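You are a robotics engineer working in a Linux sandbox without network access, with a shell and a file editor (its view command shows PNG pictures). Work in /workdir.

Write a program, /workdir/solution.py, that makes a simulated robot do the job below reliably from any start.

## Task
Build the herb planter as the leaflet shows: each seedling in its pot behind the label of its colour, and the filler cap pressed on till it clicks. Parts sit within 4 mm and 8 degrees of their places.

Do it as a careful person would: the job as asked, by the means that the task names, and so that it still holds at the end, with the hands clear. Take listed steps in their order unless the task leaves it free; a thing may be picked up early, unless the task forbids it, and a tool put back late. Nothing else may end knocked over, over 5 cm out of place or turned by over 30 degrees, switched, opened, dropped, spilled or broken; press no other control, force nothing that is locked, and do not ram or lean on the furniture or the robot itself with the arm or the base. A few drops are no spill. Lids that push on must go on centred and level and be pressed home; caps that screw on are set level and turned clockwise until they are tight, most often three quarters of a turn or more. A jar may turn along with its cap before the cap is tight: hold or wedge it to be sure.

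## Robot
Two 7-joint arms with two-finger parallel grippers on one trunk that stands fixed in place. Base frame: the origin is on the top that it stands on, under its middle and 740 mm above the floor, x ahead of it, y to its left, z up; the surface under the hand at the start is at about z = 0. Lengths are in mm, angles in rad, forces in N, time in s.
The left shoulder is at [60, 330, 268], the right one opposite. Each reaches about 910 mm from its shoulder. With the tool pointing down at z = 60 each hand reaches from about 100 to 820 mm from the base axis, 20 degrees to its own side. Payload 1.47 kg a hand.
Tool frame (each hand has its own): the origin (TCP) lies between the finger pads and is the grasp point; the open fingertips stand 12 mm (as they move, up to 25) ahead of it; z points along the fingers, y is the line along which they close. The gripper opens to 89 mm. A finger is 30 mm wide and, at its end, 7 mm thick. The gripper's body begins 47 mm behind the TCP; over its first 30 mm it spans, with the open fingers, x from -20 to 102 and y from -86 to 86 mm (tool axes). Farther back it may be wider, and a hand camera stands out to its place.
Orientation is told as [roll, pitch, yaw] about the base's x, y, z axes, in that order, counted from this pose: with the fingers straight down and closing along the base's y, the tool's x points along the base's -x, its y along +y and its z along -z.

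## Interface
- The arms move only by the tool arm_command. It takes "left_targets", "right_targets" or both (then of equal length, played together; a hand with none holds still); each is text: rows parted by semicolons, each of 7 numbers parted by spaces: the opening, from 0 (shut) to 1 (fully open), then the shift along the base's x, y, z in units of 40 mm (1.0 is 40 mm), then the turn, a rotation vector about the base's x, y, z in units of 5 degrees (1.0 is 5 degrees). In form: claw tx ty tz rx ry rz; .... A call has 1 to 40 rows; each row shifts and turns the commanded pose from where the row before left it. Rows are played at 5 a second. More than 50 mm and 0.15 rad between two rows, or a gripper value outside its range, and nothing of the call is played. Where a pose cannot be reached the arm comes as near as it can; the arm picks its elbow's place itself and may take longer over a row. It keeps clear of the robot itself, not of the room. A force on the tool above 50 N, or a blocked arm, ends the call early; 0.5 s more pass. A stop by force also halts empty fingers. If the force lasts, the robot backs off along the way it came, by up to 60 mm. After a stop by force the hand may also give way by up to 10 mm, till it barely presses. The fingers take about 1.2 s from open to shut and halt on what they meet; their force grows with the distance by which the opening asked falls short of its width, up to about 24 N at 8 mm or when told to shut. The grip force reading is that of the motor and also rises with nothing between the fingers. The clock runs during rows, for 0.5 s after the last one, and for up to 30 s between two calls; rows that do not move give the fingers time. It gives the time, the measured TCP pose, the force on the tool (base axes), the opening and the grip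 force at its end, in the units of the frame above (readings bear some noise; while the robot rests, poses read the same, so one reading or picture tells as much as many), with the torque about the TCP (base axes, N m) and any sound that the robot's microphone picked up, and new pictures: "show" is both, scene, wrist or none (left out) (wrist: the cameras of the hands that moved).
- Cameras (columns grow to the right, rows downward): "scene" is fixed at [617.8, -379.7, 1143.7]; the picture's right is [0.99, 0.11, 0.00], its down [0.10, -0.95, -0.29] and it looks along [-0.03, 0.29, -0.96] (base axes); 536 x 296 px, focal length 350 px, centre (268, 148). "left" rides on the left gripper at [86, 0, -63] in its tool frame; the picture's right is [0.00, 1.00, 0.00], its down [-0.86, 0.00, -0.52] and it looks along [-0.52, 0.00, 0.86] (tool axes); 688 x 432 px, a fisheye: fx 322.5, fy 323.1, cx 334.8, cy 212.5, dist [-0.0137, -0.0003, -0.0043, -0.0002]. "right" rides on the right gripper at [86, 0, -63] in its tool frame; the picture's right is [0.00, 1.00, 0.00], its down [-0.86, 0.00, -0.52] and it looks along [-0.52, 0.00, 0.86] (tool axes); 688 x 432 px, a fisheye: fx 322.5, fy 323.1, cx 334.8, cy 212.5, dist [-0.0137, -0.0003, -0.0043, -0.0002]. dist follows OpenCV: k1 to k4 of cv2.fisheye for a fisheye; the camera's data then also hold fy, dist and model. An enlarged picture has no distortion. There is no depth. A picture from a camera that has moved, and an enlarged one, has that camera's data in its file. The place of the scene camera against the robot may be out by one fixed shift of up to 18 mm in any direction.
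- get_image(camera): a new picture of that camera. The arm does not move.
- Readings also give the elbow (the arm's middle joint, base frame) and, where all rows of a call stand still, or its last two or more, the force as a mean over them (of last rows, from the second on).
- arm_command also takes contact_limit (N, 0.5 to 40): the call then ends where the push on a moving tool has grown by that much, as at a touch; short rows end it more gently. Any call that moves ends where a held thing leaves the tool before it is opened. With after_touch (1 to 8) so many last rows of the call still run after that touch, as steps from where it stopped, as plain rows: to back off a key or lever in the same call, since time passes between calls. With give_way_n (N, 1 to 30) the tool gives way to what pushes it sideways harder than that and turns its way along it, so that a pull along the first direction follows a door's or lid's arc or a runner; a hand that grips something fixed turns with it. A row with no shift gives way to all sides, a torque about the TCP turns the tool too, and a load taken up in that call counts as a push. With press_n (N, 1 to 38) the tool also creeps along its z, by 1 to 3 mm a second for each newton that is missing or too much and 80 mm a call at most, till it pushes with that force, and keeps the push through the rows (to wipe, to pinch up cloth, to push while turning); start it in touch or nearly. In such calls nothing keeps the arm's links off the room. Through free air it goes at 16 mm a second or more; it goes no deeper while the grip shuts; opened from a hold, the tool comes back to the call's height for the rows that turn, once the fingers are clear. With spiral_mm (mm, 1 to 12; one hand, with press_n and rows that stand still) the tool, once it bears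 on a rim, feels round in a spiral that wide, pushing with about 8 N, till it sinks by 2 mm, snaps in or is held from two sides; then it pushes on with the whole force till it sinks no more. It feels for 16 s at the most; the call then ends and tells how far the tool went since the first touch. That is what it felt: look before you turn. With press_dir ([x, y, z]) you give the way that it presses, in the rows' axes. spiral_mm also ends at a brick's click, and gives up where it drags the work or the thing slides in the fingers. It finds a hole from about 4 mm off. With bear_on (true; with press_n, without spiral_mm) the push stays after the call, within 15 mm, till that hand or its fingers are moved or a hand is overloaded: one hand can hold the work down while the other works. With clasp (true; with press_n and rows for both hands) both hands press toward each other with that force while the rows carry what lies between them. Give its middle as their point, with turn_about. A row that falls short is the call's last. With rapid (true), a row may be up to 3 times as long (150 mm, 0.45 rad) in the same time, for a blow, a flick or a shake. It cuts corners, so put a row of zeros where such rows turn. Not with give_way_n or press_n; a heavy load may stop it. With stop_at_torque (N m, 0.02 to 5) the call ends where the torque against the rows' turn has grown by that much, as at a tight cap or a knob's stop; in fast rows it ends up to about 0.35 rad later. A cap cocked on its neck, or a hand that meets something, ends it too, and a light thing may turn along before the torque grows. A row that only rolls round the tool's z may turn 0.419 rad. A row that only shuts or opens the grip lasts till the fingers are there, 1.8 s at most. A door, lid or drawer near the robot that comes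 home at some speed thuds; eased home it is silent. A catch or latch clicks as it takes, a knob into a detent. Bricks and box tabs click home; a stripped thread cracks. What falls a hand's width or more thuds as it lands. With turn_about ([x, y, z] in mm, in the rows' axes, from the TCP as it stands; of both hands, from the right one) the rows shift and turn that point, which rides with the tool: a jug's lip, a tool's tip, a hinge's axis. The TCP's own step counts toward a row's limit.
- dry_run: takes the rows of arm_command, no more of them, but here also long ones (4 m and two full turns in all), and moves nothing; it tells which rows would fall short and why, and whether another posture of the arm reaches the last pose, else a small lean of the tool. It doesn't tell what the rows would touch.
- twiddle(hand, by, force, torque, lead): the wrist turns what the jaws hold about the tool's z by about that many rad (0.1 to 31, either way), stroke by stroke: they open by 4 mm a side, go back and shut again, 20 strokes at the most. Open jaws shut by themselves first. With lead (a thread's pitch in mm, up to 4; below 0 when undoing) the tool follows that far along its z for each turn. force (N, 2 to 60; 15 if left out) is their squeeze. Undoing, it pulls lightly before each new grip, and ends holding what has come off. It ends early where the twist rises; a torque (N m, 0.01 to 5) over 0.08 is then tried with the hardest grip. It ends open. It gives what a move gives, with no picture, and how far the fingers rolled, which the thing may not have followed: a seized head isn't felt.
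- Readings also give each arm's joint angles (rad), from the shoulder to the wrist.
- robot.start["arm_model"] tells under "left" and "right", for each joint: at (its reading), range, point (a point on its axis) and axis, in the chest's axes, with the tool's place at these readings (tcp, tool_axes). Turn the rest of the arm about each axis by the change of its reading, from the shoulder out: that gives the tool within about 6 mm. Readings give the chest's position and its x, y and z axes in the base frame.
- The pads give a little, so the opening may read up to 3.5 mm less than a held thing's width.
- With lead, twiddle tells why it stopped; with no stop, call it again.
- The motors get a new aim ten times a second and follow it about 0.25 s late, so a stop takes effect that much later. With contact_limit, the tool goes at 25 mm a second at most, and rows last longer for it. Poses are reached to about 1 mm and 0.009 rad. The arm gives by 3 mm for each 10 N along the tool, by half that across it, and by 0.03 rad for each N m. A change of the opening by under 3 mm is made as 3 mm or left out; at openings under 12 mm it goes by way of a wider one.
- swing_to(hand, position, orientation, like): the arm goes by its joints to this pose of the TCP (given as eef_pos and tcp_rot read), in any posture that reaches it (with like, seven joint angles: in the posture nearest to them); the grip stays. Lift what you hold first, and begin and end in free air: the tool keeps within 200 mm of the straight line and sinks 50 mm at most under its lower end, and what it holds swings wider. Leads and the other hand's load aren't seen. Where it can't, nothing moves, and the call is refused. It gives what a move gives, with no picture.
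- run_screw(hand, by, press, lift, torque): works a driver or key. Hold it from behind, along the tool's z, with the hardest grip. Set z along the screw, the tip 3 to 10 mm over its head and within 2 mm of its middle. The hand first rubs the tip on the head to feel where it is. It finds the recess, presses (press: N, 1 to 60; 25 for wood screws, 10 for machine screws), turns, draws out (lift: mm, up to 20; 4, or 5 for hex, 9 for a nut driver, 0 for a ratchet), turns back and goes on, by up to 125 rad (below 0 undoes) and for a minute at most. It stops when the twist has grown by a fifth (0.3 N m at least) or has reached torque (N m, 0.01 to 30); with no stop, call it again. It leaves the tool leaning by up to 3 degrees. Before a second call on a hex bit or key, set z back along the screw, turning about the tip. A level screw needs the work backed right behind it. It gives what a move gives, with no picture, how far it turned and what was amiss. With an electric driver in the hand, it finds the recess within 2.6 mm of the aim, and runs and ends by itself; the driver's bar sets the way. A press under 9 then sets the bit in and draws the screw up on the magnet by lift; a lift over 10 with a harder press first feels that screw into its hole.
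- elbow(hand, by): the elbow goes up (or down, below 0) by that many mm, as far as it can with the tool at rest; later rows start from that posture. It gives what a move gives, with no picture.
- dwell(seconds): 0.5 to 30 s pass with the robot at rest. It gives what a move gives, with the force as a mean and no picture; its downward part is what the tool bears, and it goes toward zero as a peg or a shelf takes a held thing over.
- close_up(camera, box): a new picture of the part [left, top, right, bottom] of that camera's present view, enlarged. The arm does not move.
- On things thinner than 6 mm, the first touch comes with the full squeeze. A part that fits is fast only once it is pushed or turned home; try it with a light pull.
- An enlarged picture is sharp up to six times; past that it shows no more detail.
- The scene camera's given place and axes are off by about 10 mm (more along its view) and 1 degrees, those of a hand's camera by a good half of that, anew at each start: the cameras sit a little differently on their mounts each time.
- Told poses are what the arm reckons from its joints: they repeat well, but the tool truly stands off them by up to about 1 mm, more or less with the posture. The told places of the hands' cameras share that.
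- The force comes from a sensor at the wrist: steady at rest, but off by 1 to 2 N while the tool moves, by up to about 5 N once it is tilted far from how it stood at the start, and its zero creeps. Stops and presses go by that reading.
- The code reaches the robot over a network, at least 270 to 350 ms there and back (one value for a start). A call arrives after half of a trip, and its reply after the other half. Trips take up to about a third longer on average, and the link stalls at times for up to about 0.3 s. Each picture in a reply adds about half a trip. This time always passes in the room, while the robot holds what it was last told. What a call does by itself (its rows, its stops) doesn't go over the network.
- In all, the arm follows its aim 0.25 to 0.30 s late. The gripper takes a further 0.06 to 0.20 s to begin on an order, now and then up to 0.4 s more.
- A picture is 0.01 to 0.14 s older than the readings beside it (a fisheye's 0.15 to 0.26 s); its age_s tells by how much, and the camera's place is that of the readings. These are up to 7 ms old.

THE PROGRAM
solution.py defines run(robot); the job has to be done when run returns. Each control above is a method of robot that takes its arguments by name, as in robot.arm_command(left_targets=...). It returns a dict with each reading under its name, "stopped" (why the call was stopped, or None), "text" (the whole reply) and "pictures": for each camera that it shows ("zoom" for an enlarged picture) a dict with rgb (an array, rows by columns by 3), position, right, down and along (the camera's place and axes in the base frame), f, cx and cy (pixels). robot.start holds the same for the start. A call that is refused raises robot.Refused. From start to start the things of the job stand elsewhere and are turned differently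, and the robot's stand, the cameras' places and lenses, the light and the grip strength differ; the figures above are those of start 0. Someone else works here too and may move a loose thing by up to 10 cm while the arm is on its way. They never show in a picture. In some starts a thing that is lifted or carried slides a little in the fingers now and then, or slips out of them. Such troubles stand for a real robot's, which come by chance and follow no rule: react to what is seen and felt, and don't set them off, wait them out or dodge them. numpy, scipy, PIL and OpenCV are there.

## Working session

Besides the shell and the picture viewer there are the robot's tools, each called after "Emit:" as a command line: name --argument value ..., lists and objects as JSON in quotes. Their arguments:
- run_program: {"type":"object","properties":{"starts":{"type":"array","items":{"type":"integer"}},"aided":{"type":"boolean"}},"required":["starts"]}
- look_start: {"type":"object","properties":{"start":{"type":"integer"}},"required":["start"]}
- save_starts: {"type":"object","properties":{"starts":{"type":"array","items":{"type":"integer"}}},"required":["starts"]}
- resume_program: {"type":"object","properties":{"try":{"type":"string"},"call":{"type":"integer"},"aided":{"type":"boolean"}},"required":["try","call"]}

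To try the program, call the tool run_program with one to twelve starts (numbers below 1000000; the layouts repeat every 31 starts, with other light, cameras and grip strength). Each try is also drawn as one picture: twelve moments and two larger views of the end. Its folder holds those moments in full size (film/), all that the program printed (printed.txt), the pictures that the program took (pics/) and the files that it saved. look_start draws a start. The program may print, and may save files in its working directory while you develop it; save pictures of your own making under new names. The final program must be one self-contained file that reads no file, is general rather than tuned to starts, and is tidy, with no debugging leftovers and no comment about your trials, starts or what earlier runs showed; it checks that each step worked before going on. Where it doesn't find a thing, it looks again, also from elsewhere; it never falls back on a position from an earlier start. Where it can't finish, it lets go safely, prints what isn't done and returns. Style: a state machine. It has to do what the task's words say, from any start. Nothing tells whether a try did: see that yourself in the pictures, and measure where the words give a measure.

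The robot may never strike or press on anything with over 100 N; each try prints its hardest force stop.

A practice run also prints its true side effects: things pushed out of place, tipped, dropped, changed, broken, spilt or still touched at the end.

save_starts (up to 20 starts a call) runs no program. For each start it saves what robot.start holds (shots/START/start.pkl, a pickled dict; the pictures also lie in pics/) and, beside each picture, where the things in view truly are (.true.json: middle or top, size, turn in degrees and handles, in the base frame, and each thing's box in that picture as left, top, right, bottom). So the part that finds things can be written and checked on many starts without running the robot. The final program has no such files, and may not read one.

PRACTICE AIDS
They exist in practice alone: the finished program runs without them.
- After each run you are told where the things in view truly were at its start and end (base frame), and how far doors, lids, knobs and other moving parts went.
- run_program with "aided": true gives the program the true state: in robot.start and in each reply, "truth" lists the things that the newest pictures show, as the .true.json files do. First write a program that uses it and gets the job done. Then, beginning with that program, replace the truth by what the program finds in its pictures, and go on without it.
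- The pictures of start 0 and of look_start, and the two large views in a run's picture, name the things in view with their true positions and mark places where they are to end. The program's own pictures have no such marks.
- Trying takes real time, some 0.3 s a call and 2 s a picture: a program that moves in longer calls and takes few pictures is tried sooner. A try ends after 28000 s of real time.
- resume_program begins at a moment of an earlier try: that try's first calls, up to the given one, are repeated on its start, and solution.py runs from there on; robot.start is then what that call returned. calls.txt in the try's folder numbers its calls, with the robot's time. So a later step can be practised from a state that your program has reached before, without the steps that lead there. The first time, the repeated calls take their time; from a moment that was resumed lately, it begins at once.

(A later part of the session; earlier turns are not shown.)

View /workdir/runs/024_start16/film.png

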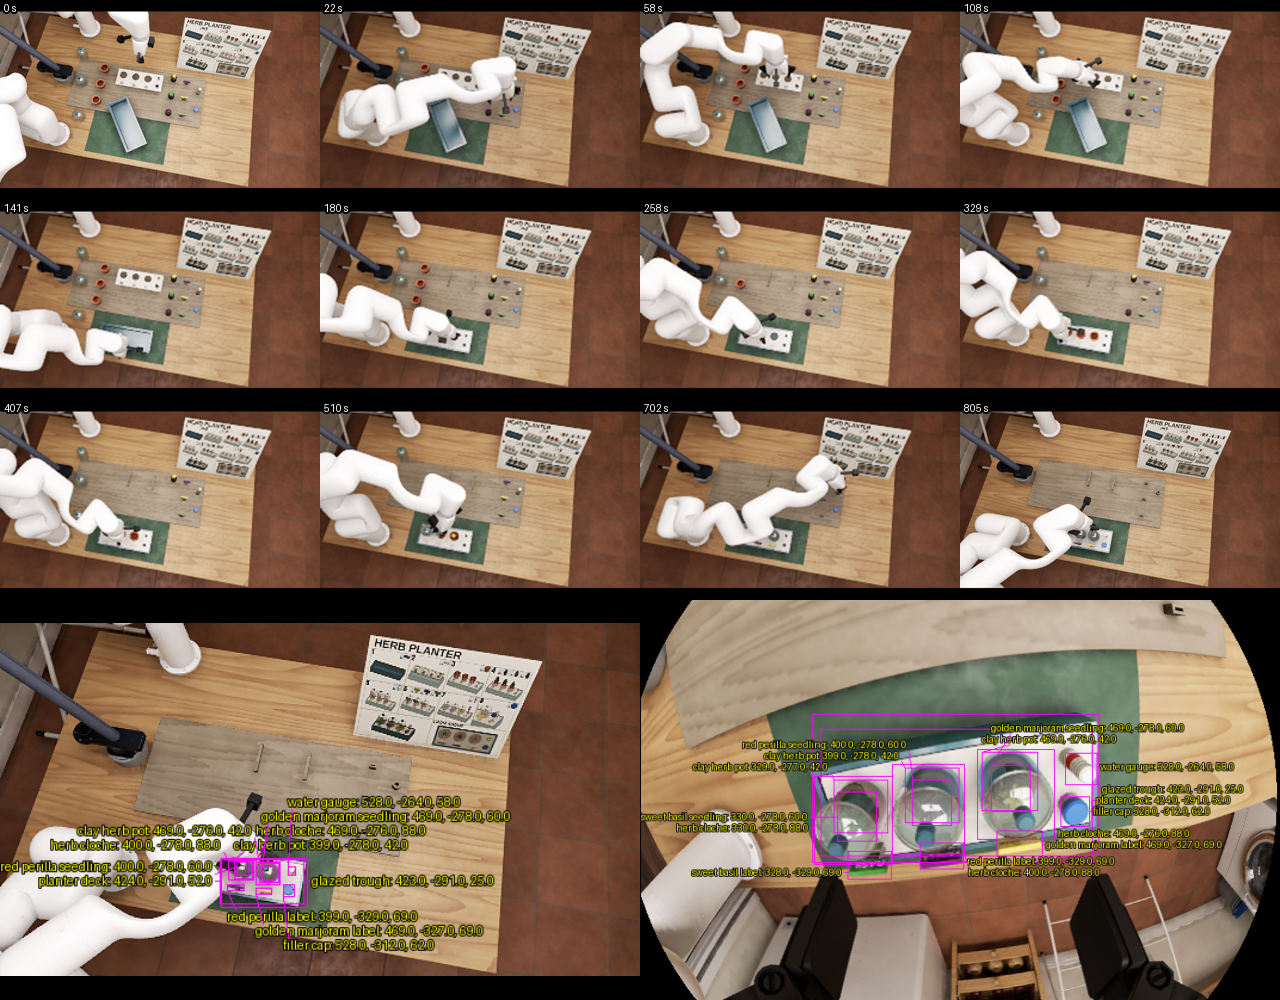

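View /tmp/m1.png

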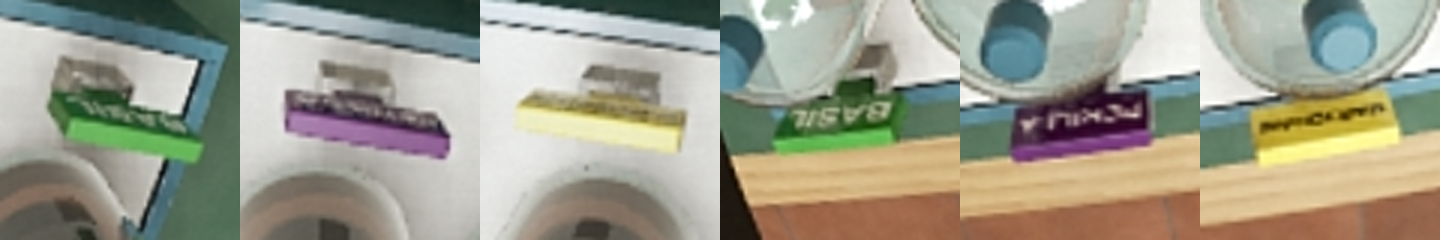

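```bash
cd /workdir/dev; cat mk.sh; wc -l src/*.py; cp -r src src_v4; cat src/10_geometry.py src/20_arm.py
```

```text
#!/bin/bash
cd /workdir/dev; cat src/*.py > sol.py
if [ "$1" = dev ]; then cat sol.py $2 harness.py > ../solution.py; fi
if [ "$1" = final ]; then grep -v '^ *note(' sol.py > ../solution.py; fi
printf '\nnote = lambda *a: None\ntruth_of = lambda p: ""\ntruth_in_hand = lambda *a: ""\npr = lambda T: ""\n' >> sol.py
   71 src/10_geometry.py
  142 src/20_arm.py
  106 src/30_shapes.py
  194 src/35_parts.py
  294 src/40_view.py
  339 src/50_room.py
  151 src/60_plan.py
  609 src/70_job.py
 1906 total
"""Builds the herb planter of the leaflet.

The wrist camera finds every part by its colour and measures it by fitting a model of its edges. The trough goes
on to the work mat; the other parts follow in the leaflet's order, each measured again in the fingers just above
its seat and checked by a picture once it is let go. Lengths are in mm and angles in degrees; poses are 4 x 4 frames.
"""
from dataclasses import dataclass, replace
from functools import cached_property
from itertools import chain, islice, product

import cv2
import numpy as np
from numpy.linalg import inv, norm
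from scipy.ndimage import affine_transform, binary_erosion, distance_transform_edt, gaussian_filter, gaussian_filter1d
from scipy.spatial.transform import Rotation


# ---------------------------------------------------------------------------------------------------- frames

def frame(position=(0, 0, 0), axes=np.eye(3)):
    pose = np.eye(4)
    pose[:3, :3], pose[:3, 3] = axes, position
    return pose


def shift(x=0.0, y=0.0, z=0.0):
    return frame((x, y, z))


def spin(x=0.0, y=0.0, z=0.0):
    """The frame turned by this rotation vector."""
    return frame(axes=Rotation.from_rotvec((x, y, z), degrees=True).as_matrix())


def carried(pose, points):
    """Points of a frame (or of a stack of frames), in the frame's parent."""
    return np.asarray(points) @ np.swapaxes(pose[..., :3, :3], -1, -2) + pose[..., None, :3, 3]


def turn_between(start, goal):
    return Rotation.from_matrix(goal[:3, :3] @ start[:3, :3].T).as_rotvec(degrees=True)


def angle_between(a, b):
    return np.degrees(np.arctan2(norm(np.cross(a, b)), np.dot(a, b)))


def tilt_of(pose):
    return angle_between(pose[:3, 2], (0, 0, 1))


def yaw_of(pose):
    return np.degrees(np.arctan2(pose[1, 0] - pose[0, 1], pose[0, 0] + pose[1, 1]))


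def levelled(pose, height):
    """The pose stood upright at this height."""
    return shift(*pose[:2, 3], height) @ spin(z=yaw_of(pose))


def distance(a, b):
    return norm(a[:3, 3] - b[:3, 3])


def box_surface(low, high, step):
    """Points on the faces of a box."""
    counts = np.ceil((np.array(high) - low) / step).astype(int) + 1
    index = np.indices(counts).reshape(3, -1).T
    on_face = ((index == 0) | (index == counts - 1)).any(axis=1)
    return low + index[on_face] / (counts - 1) * (np.array(high) - low)


# ---------------------------------------------------------------------------------------------------- the arms

FULL_OPENING = 89.0
WRIST_BEHIND_TCP = 270.0
HAND_DOWN = np.diag([-1.0, 1.0, -1.0, 1.0])
CAMERA_MOUNT = shift(86, 0, -63) @ spin(y=-31.14) @ spin(z=90)


def tool_pose(position, yaw, lean=0.0):
    """The hand pointing down, turned by yaw; a positive lean lowers its camera."""
    return frame(position) @ spin(z=yaw) @ spin(y=-lean) @ HAND_DOWN


def aimed_at(target, reach, yaw, lean):
    """The pose of the hand from which its camera looks at the target from that far."""
    camera = tool_pose((0, 0, 0), yaw, lean) @ CAMERA_MOUNT
    return tool_pose(np.array(target) - reach * camera[:3, 2] - camera[:3, 3], yaw, lean)


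def fingertip(opening):
    """How far the fingertips stand ahead of the TCP."""
    return np.interp(opening, (0, 15, 30, 45, 60, 89), (24.6, 25.3, 25.0, 23.5, 21.2, 12.4))


def finger_pieces(opening):
    """Pads, ribs and links of both fingers, as point sets in the tool frame."""
    tip, half = fingertip(opening), opening / 2
    one = [box_surface((-16, half, tip - 40), (16, half + 7, tip), 4),
           box_surface((-8, half + 7, tip - 40), (8, half + 12, tip - 8), 5),
           box_surface((-16, half, -50), (16, half + 26, tip - 40), 8),
           box_surface((-16, 0, -77), (16, half + 43, -42), 10)]
    return one + [piece * (1, -1, 1) for piece in one]


def hand_points(*openings):
    body = [box_surface((-20, -50, -105), (104, 50, -47), 12), box_surface((-48, -62, -200), (48, 62, -77), 16),
            box_surface((-62, -62, -330), (62, 62, -200), 22)]
    return np.vstack(body + [piece for opening in openings for piece in finger_pieces(opening)])


class Arm:
    """One arm with its gripper and wrist camera."""

    def __init__(self, robot, side):
        self.robot, self.side, self.sounds = robot, side, []
        self.slipped = False  # whether a move has ended because the held thing left the fingers
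        self.take_in(robot.start)
        chest = frame(robot.start['chest position'], np.array(robot.start['chest axes']).T)
        self.shoulder = carried(chest, robot.start['arm_model'][side]['point'])[1]
        self.asked = min(self.width, FULL_OPENING)
        self.mount_error, self.white_balance = np.eye(4), np.ones(3)

    def take_in(self, reading):
        axes = Rotation.from_euler('xyz', reading[self.side + '_tcp_rot']).as_matrix()
        self.reading, self.pose = reading, frame(reading[self.side + '_eef_pos'], axes) @ HAND_DOWN
        if reading.get('heard'):
            self.sounds.append(str(reading['heard']))

    @property
    def width(self):
        return self.reading[self.side + '_gripper_width']

    @property
    def squeeze(self):
        return self.reading[self.side + '_grip_force']

    def posture(self, pose):
        """The wrist's distance and bearing from the shoulder, and the tool's twist (0 to 360) against that bearing."""
        wrist = pose[:3, 3] - WRIST_BEHIND_TCP * pose[:3, 2] - self.shoulder
        bearing = np.degrees(np.arctan2(wrist[1], wrist[0]))
        return norm(wrist), bearing, (yaw_of(pose @ HAND_DOWN) - bearing) % 360

    def strain(self, pose):
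        """0 for a comfortable pose, growing toward the ends of the arm's reach and the wrist's roll."""
        reach, _, twist = self.posture(pose)
        if not (215 < reach < 712 and 14 < twist < 346):
            return np.inf
        return max(0, reach - 660) / 15 + max(0, 300 - reach) / 30 + (abs(twist - 180) / 150) ** 4

    def track(self, start, goal):
        """Poses on the straight way from start to goal, with the wrist rolling the way round that it can."""
        ends = []
        for pose in (start, goal):
            yaw = sum(self.posture(pose)[1:])
            ends.append(np.r_[pose[:3, 3], yaw, turn_between(HAND_DOWN, spin(z=-yaw) @ pose)])
        change = ends[1] - ends[0]
        count = int(max(norm(change[:3]) / 30, (abs(change[3]) + norm(change[4:])) / 7)) + 2
        return [frame(e[:3]) @ spin(z=e[3]) @ spin(*e[4:]) @ HAND_DOWN for e in np.linspace(*ends, count)]

    def rows(self, poses, step=40.0, turn_step=8.0):
        """Rows of arm_command through these poses; a repeated pose gives a row that stands still."""
        rows = []
        for start, goal in zip(poses, poses[1:]):
            move, turn = goal[:3, 3] - start[:3, 3], turn_between(start, goal)
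            count = int(max(norm(move) / step, norm(turn) / turn_step)) + 1
            row = np.r_[self.asked / FULL_OPENING, move / count / 40, turn / count / 5]
            rows += [' '.join(f'{value:.5f}' for value in row)] * count
        return rows

    def play(self, rows, **options):
        """Plays the rows; tells why they were stopped, or None."""
        for first in range(0, len(rows), 40):
            targets = {self.side + '_targets': '; '.join(rows[first:first + 40])}
            self.take_in(self.robot.arm_command(**targets, **options))
            if self.reading['stopped']:
                self.slipped |= 'left the tool' in self.reading['stopped']
                return self.reading['stopped']
        return None

    def follow(self, poses, step=40.0, **options):
        return self.play(self.rows([self.pose, *poses], step), **options)

    def set_opening(self, opening):
        self.asked = float(np.clip(opening, 0, FULL_OPENING))
        self.follow([self.pose] * 2)

    def can_follow(self, poses):
        """Whether the arm can go through these poses from where it is."""
        poses = [self.pose, *poses]
        sparse = poses[::len(poses) // 36 + 1] + poses[-1:]
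        try:
            reply = self.robot.dry_run(**{self.side + '_targets': '; '.join(self.rows(sparse, 1000, 170))})
        except self.robot.Refused:
            return False
        return 'every row is in reach' in reply['text']

    def swing_to(self, pose, swivel=0.0):
        """Goes by the joints to this pose, elbow up and wrist in the middle of its roll; swivel turns the shoulder."""
        _, bearing, twist = self.posture(pose)
        sign = 1 if self.side == 'right' else -1
        like = np.radians([sign * bearing + swivel, 0, -swivel, 100, 0, 80, sign * (180 - twist)])
        orientation = Rotation.from_matrix((pose @ HAND_DOWN)[:3, :3]).as_euler('xyz')
        self.take_in(self.robot.swing_to(hand=self.side, position=pose[:3, 3].tolist(),
                                         orientation=orientation.tolist(), like=like.tolist()))

    def push_down(self, force, **options):
        self.follow([self.pose] * 5, press_n=force, press_dir=[0, 0, -1], **options)

    def picture(self):
        return self.robot.get_image(camera=self.side)['pictures'][self.side]
```

```bash
cd /workdir/dev; cat src/30_shapes.py src/35_parts.py
```

```text
# ---------------------------------------------------------------------------------------------------- shapes

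COLOURS = {  # ranges of hue (degrees), saturation and brightness (0 to 1)
    'clay': ((2, 25), (0.36, 1), (0.12, 1)),
    'red': ((-18, 14), (0.25, 1), (0.15, 1)),
    'yellow': ((45, 75), (0.16, 1), (0.25, 1)),
    'green': ((78, 128), (0.25, 1), (0.10, 1)),
    'teal': ((170, 212), (0.14, 1), (0.08, 1)),
    'blue': ((198, 245), (0.20, 1), (0.12, 1)),
    'purple': ((265, 338), (0.14, 1), (0.08, 1)),
    'soil': ((-180, 180), (0, 1), (0, 0.40)),
    'white': ((-180, 180), (0, 0.085), (0.5, 1)),
    'pale': ((-180, 180), (0, 0.22), (0.3, 1)),
    'mat': ((100, 170), (0.10, 0.55), (0.15, 0.9)),
}
MATERIALS = ['air', 'glass', 'plain', *COLOURS]
OPAQUE = MATERIALS.index('plain')


class Shape:
    """A part's solid as a grid of coloured cells, and the edges that it shows. Its origin is the middle of its foot."""

    def __init__(self, length, width, height):
        self.size = np.array([length, width, height], float)
        self.middle = self.size * (0, 0, 0.5)
        self.cell, self.edge_step = (1.0, 3.0) if length > 100 else (0.5, 1.5)
        self.corner = self.size * (-0.5, -0.5, 0) - 2 * self.cell
        self.cells = np.zeros(np.ceil(self.size / self.cell).astype(int) + 4, np.uint8)
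        index = np.indices(self.cells.shape, sparse=True)
        self.x, self.y, self.z = (start + (i + 0.5) * self.cell for start, i in zip(self.corner, index))
        self.creases, self.flanks = [], []

    def line(self, start, end):
        """Points of a straight edge, each followed by the edge's direction."""
        way = np.subtract(end, start)
        count = int(norm(way) / self.edge_step) + 1
        return np.c_[start + (np.arange(count)[:, None] + 0.5) / count * way, np.tile(way / norm(way), (count, 1))]

    def ring(self, radius, z, x=0, y=0):
        angle = np.linspace(0, 2 * np.pi, int(max(20, 2 * np.pi * radius / self.edge_step)), endpoint=False)
        cos, sin = np.cos(angle), np.sin(angle)
        self.creases.append(np.c_[x + radius * cos, y + radius * sin, 0 * cos + z, -sin, cos, 0 * cos])
        return self

    def turned(self, material, profile, x=0, y=0, rounded=(), edged=True):
        """Adds a round piece from (radius, z) pairs; those listed in rounded show no crease. Air cuts away."""
        radii, heights = np.array(profile, float).T
        inside = np.hypot(self.x - x, self.y - y) < np.interp(self.z, heights, radii, left=0, right=0)
        self.cells[inside] = MATERIALS.index(material)
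        for i, (radius, z) in enumerate(profile if edged else ()):
            if i not in rounded:
                self.ring(radius, z, x, y)
            if i and material != 'air' and z - heights[i - 1] > 3:
                self.flanks.append((x, y, radii[i - 1], heights[i - 1], radius, z))
        return self

    def block(self, material, length, width, bottom, top, x=0, y=0, edges=('bottom', 'upright', 'top')):
        inside = (abs(self.x - x) < length / 2) & (abs(self.y - y) < width / 2) & (self.z > bottom) & (self.z < top)
        self.cells[inside] = MATERIALS.index(material)
        corners = [(x + i * length / 2, y + j * width / 2) for i, j in ((1, 1), (-1, 1), (-1, -1), (1, -1))]
        for a, b in zip(corners, corners[1:] + corners[:1]):
            ends = {'bottom': ((*a, bottom), (*b, bottom)), 'upright': ((*a, bottom), (*a, top)),
                    'top': ((*a, top), (*b, top))}
            self.creases += [self.line(*ends[name]) for name in edges]
        return self

    def edges(self, eye):
        """Points and directions of all creases, and of the round pieces' outlines as seen from the eye."""
        edges = list(self.creases)
        for x, y, r0, z0, r1, z1 in self.flanks:
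            bearing = np.arctan2(eye[1] - y, eye[0] - x)
            cosine = (r0 + (r1 - r0) * (eye[2] - z0) / (z1 - z0)) / max(np.hypot(eye[0] - x, eye[1] - y), 1e-6)
            for angle in bearing + np.arccos(cosine) * np.array([-1, 1]) if abs(cosine) < 1 else ():
                cos, sin = np.cos(angle), np.sin(angle)
                edges.append(self.line((x + r0 * cos, y + r0 * sin, z0), (x + r1 * cos, y + r1 * sin, z1)))
        return np.vstack(edges)

    @cached_property
    def core(self):
        return binary_erosion(self.cells > 0)

    def hides(self, points, eye):
        """Which of these points lie behind the shape itself."""
        rays = (eye - points) / norm(eye - points, axis=1, keepdims=True)
        steps = self.cell * np.r_[1.2:12:1.5, 13:90:3]
        index = ((points[:, None] + rays[:, None] * steps[:, None] - self.corner) / self.cell).astype(int)
        index = np.clip(index, 0, np.array(self.cells.shape) - 1)
        return self.core[index[..., 0], index[..., 1], index[..., 2]].any(axis=1)

    @cached_property
    def surface(self):
        """Points all over the shape in random order, each followed by its material's number."""
        solid = self.cells > 0
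        index = np.random.default_rng(0).permutation(np.argwhere(solid & ~binary_erosion(solid)))
        return np.c_[self.corner + (index + 0.5) * self.cell, self.cells[tuple(index.T)]]

    @cached_property
    def skin(self):
        """A few points of the surface for each of its colours."""
        found = {name: self.surface[self.surface[:, 3] == MATERIALS.index(name), :3][:300] for name in COLOURS}
        return {name: points for name, points in found.items() if len(points)}

    def bulk(self, count):
        return self.surface[:count, :3]


# ---------------------------------------------------------------------------------------------------- the parts

HERBS = {'green': -95, 'purple': -25, 'yellow': 45}  # the leaflet's order, with each herb's place along the deck
POT_ROW, LABEL_ROW = 14, -37
FILLER, GAUGE_HOLE = (104, -22), (104, 26)
LEDGE, DECK_TOP = 42.0, 6.0
LEANS = (0, 10, -10, 20, -20, 30, -30, 45, -45)
SIDE_LEANS = (45, -45, 60, -60, 90, -90, 115, -115, 135, -135)


def trough_shape():
    shape = Shape(272, 112, 48.6).block('teal', 272, 112, 0, 48.6)
    shape.block('air', 260, 100, LEDGE, 48.6, edges=('bottom', 'top'))
    shape.block('air', 250, 90, 4, LEDGE, edges=('top',))
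    return shape.block('plain', 250, 90, 0, 4, edges=())


def deck_shape():
    shape = Shape(258, 98, 20).block('white', 258, 98, 0, DECK_TOP)
    for x in HERBS.values():
        shape.turned('air', [(21, 0), (21, DECK_TOP)], x, POT_ROW)
        shape.block('plain', 19, 10, DECK_TOP, 20, x, LABEL_ROW, edges=('top',))
        shape.block('air', 13, 4, 0, 20, x, LABEL_ROW, edges=('top',))
    for place, outer, inner in ((FILLER, 11.7, 8.8), (GAUGE_HOLE, 8.6, 5.5)):
        shape.turned('plain', [(outer, DECK_TOP), (outer, 18.4)], *place)
        shape.turned('air', [(inner, 0), (inner, 17.4), (inner + 1, 18.4)], *place, rounded=(0, 2))
    return shape


def pot_shape():
    shape = Shape(49, 49, 40).turned('clay', [(18, 0), (20, 2), (20, 26), (24.5, 26), (24.5, 40)], rounded=(0, 2))
    return shape.turned('air', [(17, 4), (17, 38), (19, 40)], rounded=(0,))


def seedling_shape(colour):
    shape = Shape(32, 32, 68).turned('soil', [(13.5, 0), (16, 12), (16, 44.5), (14.5, 46)], rounded=(1, 3))
    return shape.turned(colour, [(3, 50), (10, 55), (11, 61), (7, 67)], edged=False)


def cloche_shape():
    shape = Shape(56, 56, 80).turned('glass', [(28, 0), (28, 52), (22, 61), (7, 66)], rounded=(2, 3))
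    return shape.turned('teal', [(7, 66), (7, 78), (5, 80)], rounded=(2,))


def label_shape(colour):
    shape = Shape(38, 6, 42).block('plain', 12, 3, 0.7, 24.7, edges=('bottom', 'upright'))
    return shape.block(colour, 37.8, 5.6, 24.7, 42)


def gauge_shape():
    shape = Shape(15, 15, 76).turned('plain', [(5, 0.5), (5, 40)], rounded=(1,))
    shape.turned('pale', [(7.5, 40), (7.5, 75)])
    return shape.turned('red', [(7.5, 42), (7.5, 54)])


def cap_shape():
    shape = Shape(26, 26, 19).turned('blue', [(6.8, 0), (8.3, 1.5), (8.3, 8)], rounded=(1, 2))
    return shape.turned('blue', [(13, 8), (13, 16.5), (10.5, 19)], rounded=(2,))


@dataclass
class Grip:
    """A way to hold a part: the tool's pose in the part's frame, the part's width there, and the openings to ask for."""
    pose: np.ndarray
    width: float
    wide: float
    shut: float
    slack: float  # how far short of this pose the fingers still hold
    cost: float


def grips(width, floor, slack, waists=(), depth=12.0, place=np.eye(4), leans=LEANS, play=16.0, squeeze=None, cost=0.0):
    """Grips across this width, leaning about the line along which the fingers close.

    From above, the fingers come down to the part's height floor. A part that lies on its side they hold at one of
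    the heights waists, reaching past its axis by depth. Without a squeeze they are told to shut.
    """
    tips = []
    for lean in leans:
        sin = np.sin(np.radians(lean))
        tips.append((lean, 10 * sin, floor + 14 * abs(sin), slack, cost))
    for waist, lean in product(waists, SIDE_LEANS):
        sin, cos = np.sin(np.radians(lean)), np.cos(np.radians(lean))
        x, z = np.sign(sin) * (depth - 14 * abs(cos)), waist - 11 * abs(sin) * np.sign(round(cos, 3))
        tips.append((lean, x, z, max(2.5, depth - 4), cost + 1))
    return [Grip(place @ tool_pose((x, 0, z), 0, lean) @ shift(z=-fingertip(width)), width, width + play,
                 width - squeeze if squeeze else 0.0, *others) for lean, x, z, *others in tips]


@dataclass
class Rest:
    """A way in which a part may stand or lie, how far a guess at it may be off, and how unlikely it is."""
    pose: np.ndarray
    spread: tuple
    doubt: float
    bias: float = 0.0  # how much nearer to its foot its patch of colour is centred than when it stands


def rests(shape, tipped, yaws=(0,), sway=0.7, doubt=0.0, bias=0.0):
    centred = tipped @ shift(z=-shape.size[2] / 2)
    pose = shift(z=-carried(centred, shape.bulk(3000))[:, 2].min()) @ centred
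    off = 3 + 0.025 * shape.size[0]
    turn = np.ptp(yaws) / len(yaws) / 2 + 0.01
    return [Rest(spin(z=yaw) @ pose, (off, off, 5, sway, sway, turn), doubt, bias) for yaw in yaws]


@dataclass(eq=False)
class Kind:
    """A sort of part. mark is the colour by which it is found; turns are the yaws that leave it looking the same."""
    name: str
    shape: Shape
    mark: str
    turns: range
    grips: list
    rests: list
    count: int = 1
    stands: bool = True  # whether it stays upright on a bare top

    @cached_property
    def slants(self):
        """All the ways in which it may lean on something."""
        rolls = range(0, 180, 30) if len(self.turns) == 2 else (0,)
        return [Rest(spin(z=yaw) @ spin(y=tilt) @ spin(z=roll), (4, 4, 4, 7, 7, 7), 0.06) for tilt in range(0, 181, 20)
                for yaw in np.linspace(0, 360, 1 + int(18 * np.sin(np.radians(tilt))), endpoint=False) for roll in rolls]

    def settled(self, pose):
        """The pose nearest to this one in which the part rests on the table, with its middle over the same spot."""
        ups = [((pose @ spin(z=turn))[:3, :3] @ row[:3], row[3])
               for row in np.unique([rest.pose[2] for rest in self.rests], axis=0) for turn in self.turns]
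        up, height = max(ups, key=lambda pair: pair[0][2])
        turned = frame(axes=Rotation.align_vectors([(0, 0, 1)], [up])[0].as_matrix() @ pose[:3, :3])
        return shift(*(carried(pose - turned, self.shape.middle))[0, :2], height) @ turned

    def nearest_turn(self, pose, other):
        """Of the poses that look the same as this one, that which is turned least from the other."""
        return min((pose @ spin(z=turn) for turn in self.turns), key=lambda turned: norm(turn_between(turned, other)))


def catalogue():
    half, full, flip = range(0, 180, 15), range(0, 360, 15), range(0, 360, 180)

    def round_kind(name, shape, mark, holds, tipped, **others):
        poses = rests(shape, spin()) + rests(shape, spin(), sway=8, doubt=0.03)
        for tip in tipped:
            poses += rests(shape, spin(y=tip), full[::2] if tip < 180 else (0,), sway=2, doubt=0.05)
        return Kind(name, shape, mark, full, holds, poses, **others)

    trough, deck = trough_shape(), deck_shape()
    wall, web = shift(y=-50.5), shift((HERBS['purple'] + HERBS['yellow']) / 2, POT_ROW)
    by_wall = [grip for yaw in flip for grip in grips(11, 8, 8, place=wall @ spin(z=yaw), leans=(0,), play=25)]
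    by_web = [grip for yaw in (90, 270) for grip in grips(28, -5, 7, place=web @ spin(z=yaw), leans=(0,), play=30)]
    by_knob_or_glass = grips(14, 66, 4, play=20) + grips(56, 32, 8, (36, 14), cost=1.0)
    kinds = [Kind('trough', trough, 'teal', flip, by_wall, rests(trough, spin(), half, sway=2.5)),
             Kind('deck', deck, 'white', range(1), by_web, []),
             round_kind('pot', pot_shape(), 'clay', grips(49, 28.5, 4, (33,)), (80, 180), count=3),
             round_kind('cloche', cloche_shape(), 'teal', by_knob_or_glass, (90, 134), count=3),
             round_kind('gauge', gauge_shape(), 'red', grips(15, 54, 8, (60,), 6, play=20), (90,), stands=False),
             round_kind('cap', cap_shape(), 'blue', grips(26, 9.3, 3, (13,), 9), (54, 90, 180))]
    gently = grips(32, 34, 5, (32, 18), squeeze=3.0)
    by_sides = grips(38, 27, 6, (33, 43), 2, place=spin(z=90))
    by_faces = grips(5.6, 29, 4, (33,), -4, play=14, cost=2.0)
    by_ends = [grip for yaw in flip for grip in grips(41.3, -2, 1.2, place=shift(z=21.3) @ spin(x=90) @ spin(z=yaw), cost=1.0)]
    for colour in HERBS:
        seedling, label = seedling_shape(colour), label_shape(colour)
        poses = rests(label, spin(), half) + rests(label, spin(x=90), full, sway=2, doubt=0.05, bias=7)
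        kinds += [round_kind(colour + ' seedling', seedling, colour, gently, (90,)),
                  Kind(colour + ' label', label, colour, flip, by_sides + by_faces + by_ends, poses, stands=False)]
    return {kind.name: kind for kind in kinds}


@dataclass(eq=False)
class Step:
    """One part of the leaflet: its seat in the frame of what carries it, and how deep that lies under its mouth."""
    kind: Kind
    carrier: Kind
    seat: np.ndarray
    depth: float
    part: 'Part' = None
    tries: int = 0
    inspected: bool = False
    failed: tuple = ()  # poses of the hand in which a grip came to nothing


def leaflet(kinds):
    deck = kinds['deck']
    steps = [Step(kinds['trough'], None, np.eye(4), 0), Step(deck, kinds['trough'], shift(z=LEDGE), 6.6)]
    steps += [Step(kinds['pot'], deck, shift(x, POT_ROW, -20), 26) for x in HERBS.values()]
    steps += [Step(kinds[colour + ' seedling'], deck, shift(x, POT_ROW, -16), 36) for colour, x in HERBS.items()]
    steps += [Step(kinds['cloche'], deck, shift(x, POT_ROW, DECK_TOP), 14) for x in HERBS.values()]
    steps += [Step(kinds[colour + ' label'], deck, shift(x, LABEL_ROW, DECK_TOP), 14) for colour, x in HERBS.items()]
    steps += [Step(kinds['gauge'], deck, shift(*GAUGE_HOLE, -21.7), 40)]
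    return steps + [Step(kinds['cap'], deck, shift(*FILLER, 10.4), 9)]
```

```bash
cd /workdir/dev; cat src/40_view.py
```

```text
# ---------------------------------------------------------------------------------------------------- pictures

EDGE_BLURS = (1.0, 2.5, 6.0)
STRAY = 0.005       # what it counts against a pose to lie one spread from the guess
CANNOT_TELL = 0.45  # the agreement of a colour that is hidden or too dark
SURE = 0.52         # the score that leaves no doubt of a match


class View:
    """One picture of a wrist camera."""

    def __init__(self, arm, picture, load=None):
        self.arm, self.rgb, self.opening, self.load = arm, picture['rgb'], arm.width, load
        self.focal, self.centre = np.array([picture['f'], picture['fy']]), np.array([picture['cx'], picture['cy']])
        self.lens = np.r_[picture['dist'][::-1], 1]
        axes = Rotation.from_matrix(np.array([picture['right'], picture['down'], picture['along']]).T).as_matrix()
        self.told = frame(picture['position'], axes)
        self.tool = self.told @ inv(CAMERA_MOUNT)

    @property
    def camera(self):
        return self.told @ self.arm.mount_error

    def forget(self):
        """Drops what was worked out before the camera's mount and colour cast were known."""
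        for name in ('clear', 'beyond_load', 'colours', 'edge_maps'):
            self.__dict__.pop(name, None)

    @property
    def eye(self):
        return self.camera[:3, 3]

    def project(self, points):
        camera = self.camera
        local = (points - camera[:3, 3]) @ camera[:3, :3]
        radius = np.hypot(local[..., 0], local[..., 1]) + 1e-9
        angle = np.minimum(np.arctan2(radius, local[..., 2]), 1.5)
        return local[..., :2] * (angle * np.polyval(self.lens, angle ** 2) / radius)[..., None] * self.focal + self.centre

    def point_at(self, pixel, height):
        """Where the ray through a pixel comes down to this height."""
        offset = (pixel - self.centre) / self.focal
        radius = angle = norm(offset) + 1e-9
        for _ in range(5):
            angle = radius / np.polyval(self.lens, angle ** 2)
        ray = self.camera[:3, :3] @ np.r_[np.sin(angle) * offset / radius, np.cos(angle)]
        return self.eye + (height - self.eye[2]) * ray / min(ray[2], -0.05)

    def scale_at(self, point):
        """Pixels for each millimetre."""
        return self.focal[0] / norm(point - self.eye)

    def read(self, image, pixels):
        index = np.clip(pixels + 0.5, 0, np.array(image.shape[1::-1]) - 1).astype(int)
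        return image[index[..., 1], index[..., 0]]

    @cached_property
    def clear(self):
        """The pixels that show the room, not the lens's rim or the fingers."""
        mask = np.zeros(self.rgb.shape[:2], np.uint8)
        cv2.circle(mask, tuple(self.centre.astype(int).tolist()), int(self.focal[0] * 1.02), 1, -1)
        for piece in finger_pieces(self.opening):
            cv2.fillConvexPoly(mask, self.hull(carried(self.tool, piece)), 0)
        return cv2.erode(mask, np.ones((7, 7), np.uint8), borderValue=0)

    @cached_property
    def beyond_load(self):
        """The clear pixels that the held part doesn't cover."""
        mask = self.clear.copy()
        if self.load is not None:
            cv2.fillConvexPoly(mask, self.hull(carried(self.tool, self.load)), 0)
        return cv2.erode(mask, np.ones((3, 3), np.uint8))

    def hull(self, points):
        return cv2.convexHull(self.project(points).round().astype(np.int32))

    @cached_property
    def colours(self):
        """For each colour, how well each pixel agrees with it (0 to 1)."""
        balanced = np.clip(cv2.GaussianBlur(self.rgb, (0, 0), 0.7) * self.arm.white_balance / 255, 0, 1)
        hue, saturation, value = cv2.split(cv2.cvtColor(balanced.astype(np.float32), cv2.COLOR_RGB2HSV))

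        def within(values, low, high, softness):
            return np.clip(0.5 + np.minimum(values - low, high - values) / softness, 0, 1)

        maps = {}
        for name, (hues, saturations, values) in COLOURS.items():
            middle, half = np.mean(hues), np.ptp(hues) / 2
            agrees = within(abs((hue - middle + 180) % 360 - 180), -9, half + 9 * (half >= 180), 6)
            for channel, (low, high) in ((saturation, saturations), (value, values)):
                agrees = agrees * within(channel, low - (low == 0), high + (high == 1), 0.08)
            maps[name] = (agrees * self.clear).astype(np.float32)
        maps['yellow'][self.rgb[..., 0] > 249] *= CANNOT_TELL  # glaring wood looks yellow too
        maps['teal'] = np.maximum(maps['teal'], CANNOT_TELL * self.clear * (value < 0.14), dtype=np.float32)
        return maps

    @cached_property
    def edge_maps(self):
        """Thin edges as vectors of twice their normal's angle, blurred by each of EDGE_BLURS."""
        image = cv2.GaussianBlur(self.rgb.astype(np.float32), (0, 0), 0.8)
        dx, dy = cv2.Sobel(image, -1, 1, 0), cv2.Sobel(image, -1, 0, 1)
        thin = cv2.Canny((4 * dx).astype(np.int16), (4 * dy).astype(np.int16), 40, 70, L2gradient=True) > 0
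        xx, yy, xy = (dx * dx).sum(2), (dy * dy).sum(2), (dx * dy).sum(2)
        vectors = np.dstack([xx - yy, 2 * xy]) * (thin * self.clear / (xx + yy + 1500))[..., None]
        maps = [cv2.GaussianBlur(vectors.astype(np.float32), (0, 0), blur) * blur * 2.5 for blur in EDGE_BLURS]
        return [m / np.maximum(1, norm(m, axis=2, keepdims=True)) for m in maps]


def blobs(mask):
    """Middle and area (of the convex hull, in pixels) of each patch in a mask."""
    mask = cv2.morphologyEx(mask, cv2.MORPH_CLOSE, np.ones((3, 3), np.uint8))
    for contour in cv2.findContours(mask, cv2.RETR_EXTERNAL, cv2.CHAIN_APPROX_SIMPLE)[0]:
        moments = cv2.moments(cv2.convexHull(contour))
        if moments['m00'] > 12:
            yield np.array([moments['m10'], moments['m01']]) / moments['m00'], moments['m00']


class Outline:
    """The edges and colours that a view should show of a shape that is near this pose."""

    def __init__(self, view, shape, pose, visible):
        self.view = view
        self.scale = view.scale_at(carried(pose, shape.middle)[0])
        eye = carried(inv(pose), [view.eye])[0]
        edges = shape.edges(eye)
        edges = edges[~shape.hides(edges[:, :3], eye)]
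        seen = visible(view, carried(pose, edges[:, :3]))
        self.share = seen.mean() if len(seen) else 0.0
        self.points = edges[seen, :3]
        along = (view.project(carried(pose, self.points + 0.1 * edges[seen, 3:]))
                 - view.project(carried(pose, self.points))) * 10
        self.lengths = np.minimum(norm(along, axis=1) * shape.edge_step, 4) + 1e-9
        angle = np.arctan2(along[:, 0], -along[:, 1])
        self.normals, self.doubled = np.c_[np.cos(angle), np.sin(angle)], np.c_[np.cos(2 * angle), np.sin(2 * angle)]
        self.weight = self.lengths.sum()
        self.skin = {}
        for colour, points in shape.skin.items():
            points = points[~shape.hides(points, eye)]
            points = points[visible(view, carried(pose, points))]
            if len(points) > 8:
                self.skin[colour] = points
        self.targets = self.trust = None

    def edge_score(self, poses, level=0):
        vectors = self.view.read(self.view.edge_maps[level], self.view.project(carried(poses, self.points)))
        return (vectors * self.doubled).sum(-1) @ self.lengths / self.weight

    def colour_score(self, poses):
        scores = [self.view.read(self.view.colours[colour], self.view.project(carried(poses, points))).mean(-1)
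                  for colour, points in self.skin.items()]
        return np.prod(scores, axis=0) ** (1 / len(scores)) if scores else CANNOT_TELL

    def snap(self, pose, gate):
        """Finds for each edge point the picture's edge that lies across from it, within about gate pixels."""
        offsets = np.arange(-int(5 * gate + 4), int(5 * gate + 5)) / 2
        pixels = self.view.project(carried(pose, self.points))
        across = pixels[:, None] + self.normals[:, None] * offsets[:, None]
        image, sideways = self.view.rgb.astype(np.float32), self.normals[:, None, ::-1] * (-1, 1)
        profile = sum(cv2.remap(image, (across + k * sideways).astype(np.float32), None, cv2.INTER_CUBIC)
                      for k in (-1, 0, 1)) / 3
        strength = 2 * norm(gaussian_filter1d(profile, 1.6, axis=1, order=1, mode='nearest'), axis=2)
        before, here, after = strength[:, :-2], strength[:, 1:-1], strength[:, 2:]
        peaks = (here > before) & (here >= after) & (here > 2)
        merit = peaks * np.sqrt(here) * np.exp(-0.5 * (offsets[1:-1] / gate) ** 2)
        best = np.arange(len(merit)), merit.argmax(axis=1)
        fine = (before - after)[best] / np.minimum((before + after - 2 * here)[best], -1e-9) / 4
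        offset = offsets[1:-1][best[1]] + np.clip(fine, -0.5, 0.5)
        self.targets = pixels + self.normals * offset[:, None]
        trust = peaks[best] * np.minimum(here[best] / 15, 1) * self.lengths / 25 / (1 + (offset / gate) ** 2)
        self.trust = np.sqrt(trust) / max(0.4, 0.15 * self.scale)

    def misses(self, pose):
        """How far the edge points lie from the edges found for them, weighted by trust."""
        return ((self.view.project(carried(pose, self.points)) - self.targets) * self.normals).sum(1) * self.trust


@dataclass
class Match:
    """A pose of a part, and how well edges and colours agree with it (0 to 1)."""
    pose: np.ndarray
    edges: float = 0.0
    colours: float = 0.0
    doubt: float = 0.0
    views: int = 0

    @property
    def score(self):
        return 0.7 * self.edges + 0.3 * self.colours - self.doubt

    @property
    def good(self):
        """Whether it may be taken for the part, if that is known to be near."""
        return (self.edges > 0.3 and self.colours > 0.35) or (self.edges > 0.48 and self.colours > 0.12)

    @property
    def telling(self):
        """Whether it may be taken for a part that could be anywhere."""
        return self.edges > 0.3 and self.colours > 0.35 and (self.score > SURE or self.views > 1)


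def outlines_of(shape, pose, views, visible):
    outlines = [Outline(view, shape, pose, visible) for view in views]
    return [outline for outline in outlines if len(outline.points) > (15 if outline.share > 0.2 else 50)]


def agreement(outlines, poses, level=0):
    """Edge and colour scores over all outlines; little to be seen gives a low score."""
    total = sum(outline.weight for outline in outlines) + 10
    return (sum(outline.weight * outline.edge_score(poses, level) for outline in outlines) / total,
            sum(outline.weight * outline.colour_score(poses) for outline in outlines) / total)


def fit(shape, guess, spread, views, visible, axes=np.eye(3), trusted=True):
    """The pose near the guess that agrees best with the views.

    spread tells how far the guess may be off: shifts along the axes and turns about them.
    """
    middle = carried(guess, shape.middle)[0]
    spread, chance = np.array(spread, float), np.random.default_rng(0)

    def poses_at(x):
        poses = np.tile(guess, (len(x), 1, 1))
        turns = Rotation.from_rotvec(x[:, 3:] * spread[3:] @ axes.T, degrees=True).as_matrix()
        poses[:, :3, :3] = turns @ guess[:3, :3]
        poses[:, :3, 3] = turns @ (guess[:3, 3] - middle) + middle + x[:, :3] * spread[:3] @ axes.T
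        return poses

    def sample():
        x, scatter, outlines = np.zeros(6), np.eye(6), []
        lever = spread * np.r_[1, 1, 1, [np.radians(norm(shape.size) / 4)] * 3]
        for attempt in range(9):
            if attempt % 3 == 0:
                outlines = outlines_of(shape, poses_at(x[None])[0], views, visible)
            pixels = np.sqrt(np.diag(scatter) @ lever ** 2 / 3) * max([outline.scale for outline in outlines], default=0)
            if pixels < 0.8:
                break
            trials = np.vstack([x, chance.multivariate_normal(x, scatter, 150)])
            edges, colours = agreement(outlines, poses_at(trials), np.searchsorted((2.5, 7), pixels))
            best = trials[np.argsort(STRAY * (trials ** 2).sum(1) - edges - 0.6 * colours)[:12]]
            x, scatter = best.mean(0), 0.8 * np.cov(best.T) + 0.2 * scatter
        return x

    def settle(x):
        outlines = []
        for attempt, gate in enumerate((2.5, 2.0, 1.5, 1.2, 1.0, 0.8, 0.8)):
            pose = poses_at(x[None])[0]
            if attempt % 3 == 0:
                outlines = outlines_of(shape, pose, views, visible)
            for outline in outlines:
                outline.snap(pose, gate)
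            x = improve(lambda y: np.concatenate([y] + [o.misses(poses_at(y[None])[0]) for o in outlines]), x)
        pose = poses_at(x[None])[0]
        return Match(pose, *agreement(outlines, pose), STRAY * x @ x, len(outlines))

    starts = [np.zeros(6)] * trusted + [sample()]
    return max(map(settle, starts), key=lambda match: match.score)


def white_balance(pixels):
    """The gains that make these pixels grey, leaving out dark and glaring ones."""
    pixels = pixels[(pixels.min(axis=1) > 140) & (pixels.max(axis=1) < 246)].astype(float)
    return 1 / np.median(pixels / pixels.mean(axis=1, keepdims=True), axis=0) if len(pixels) > 30 else np.ones(3)


def improve(residuals, x):
    """One Gauss-Newton step."""
    here = residuals(x)
    slopes = np.array([residuals(x + 1e-4 * unit) - here for unit in np.eye(len(x))]).T / 1e-4
    return x - np.linalg.lstsq(slopes, here, rcond=None)[0]


def calibrate(arm, shape, seen, visible):
    """Finds how the camera truly sits on its mount from views of one part, given with the pose that each showed."""
    outlines, poses = [Outline(view, shape, pose, visible) for view, pose in seen.items()], list(seen.values())
    for outline, pose in zip(outlines, poses):
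        outline.snap(pose, 1.0)
    mount_error, x = arm.mount_error, np.zeros(12)

    def apply(y):
        arm.mount_error = mount_error @ shift(*y[:3]) @ spin(*y[3:6])
        return poses[-1] @ shift(*y[6:9]) @ spin(*y[9:])

    def residuals(y):
        pose = apply(y)
        return np.concatenate([y[:3] / 4, y[3:6] / 0.5] + [outline.misses(pose) for outline in outlines])

    for gate in (None, None, 1.5, 1.0, 0.8):
        for outline in outlines if gate else ():
            outline.snap(apply(x), gate)
        x = improve(residuals, x)
    pose = apply(x)
    return Match(pose, *agreement(outlines, pose))
```

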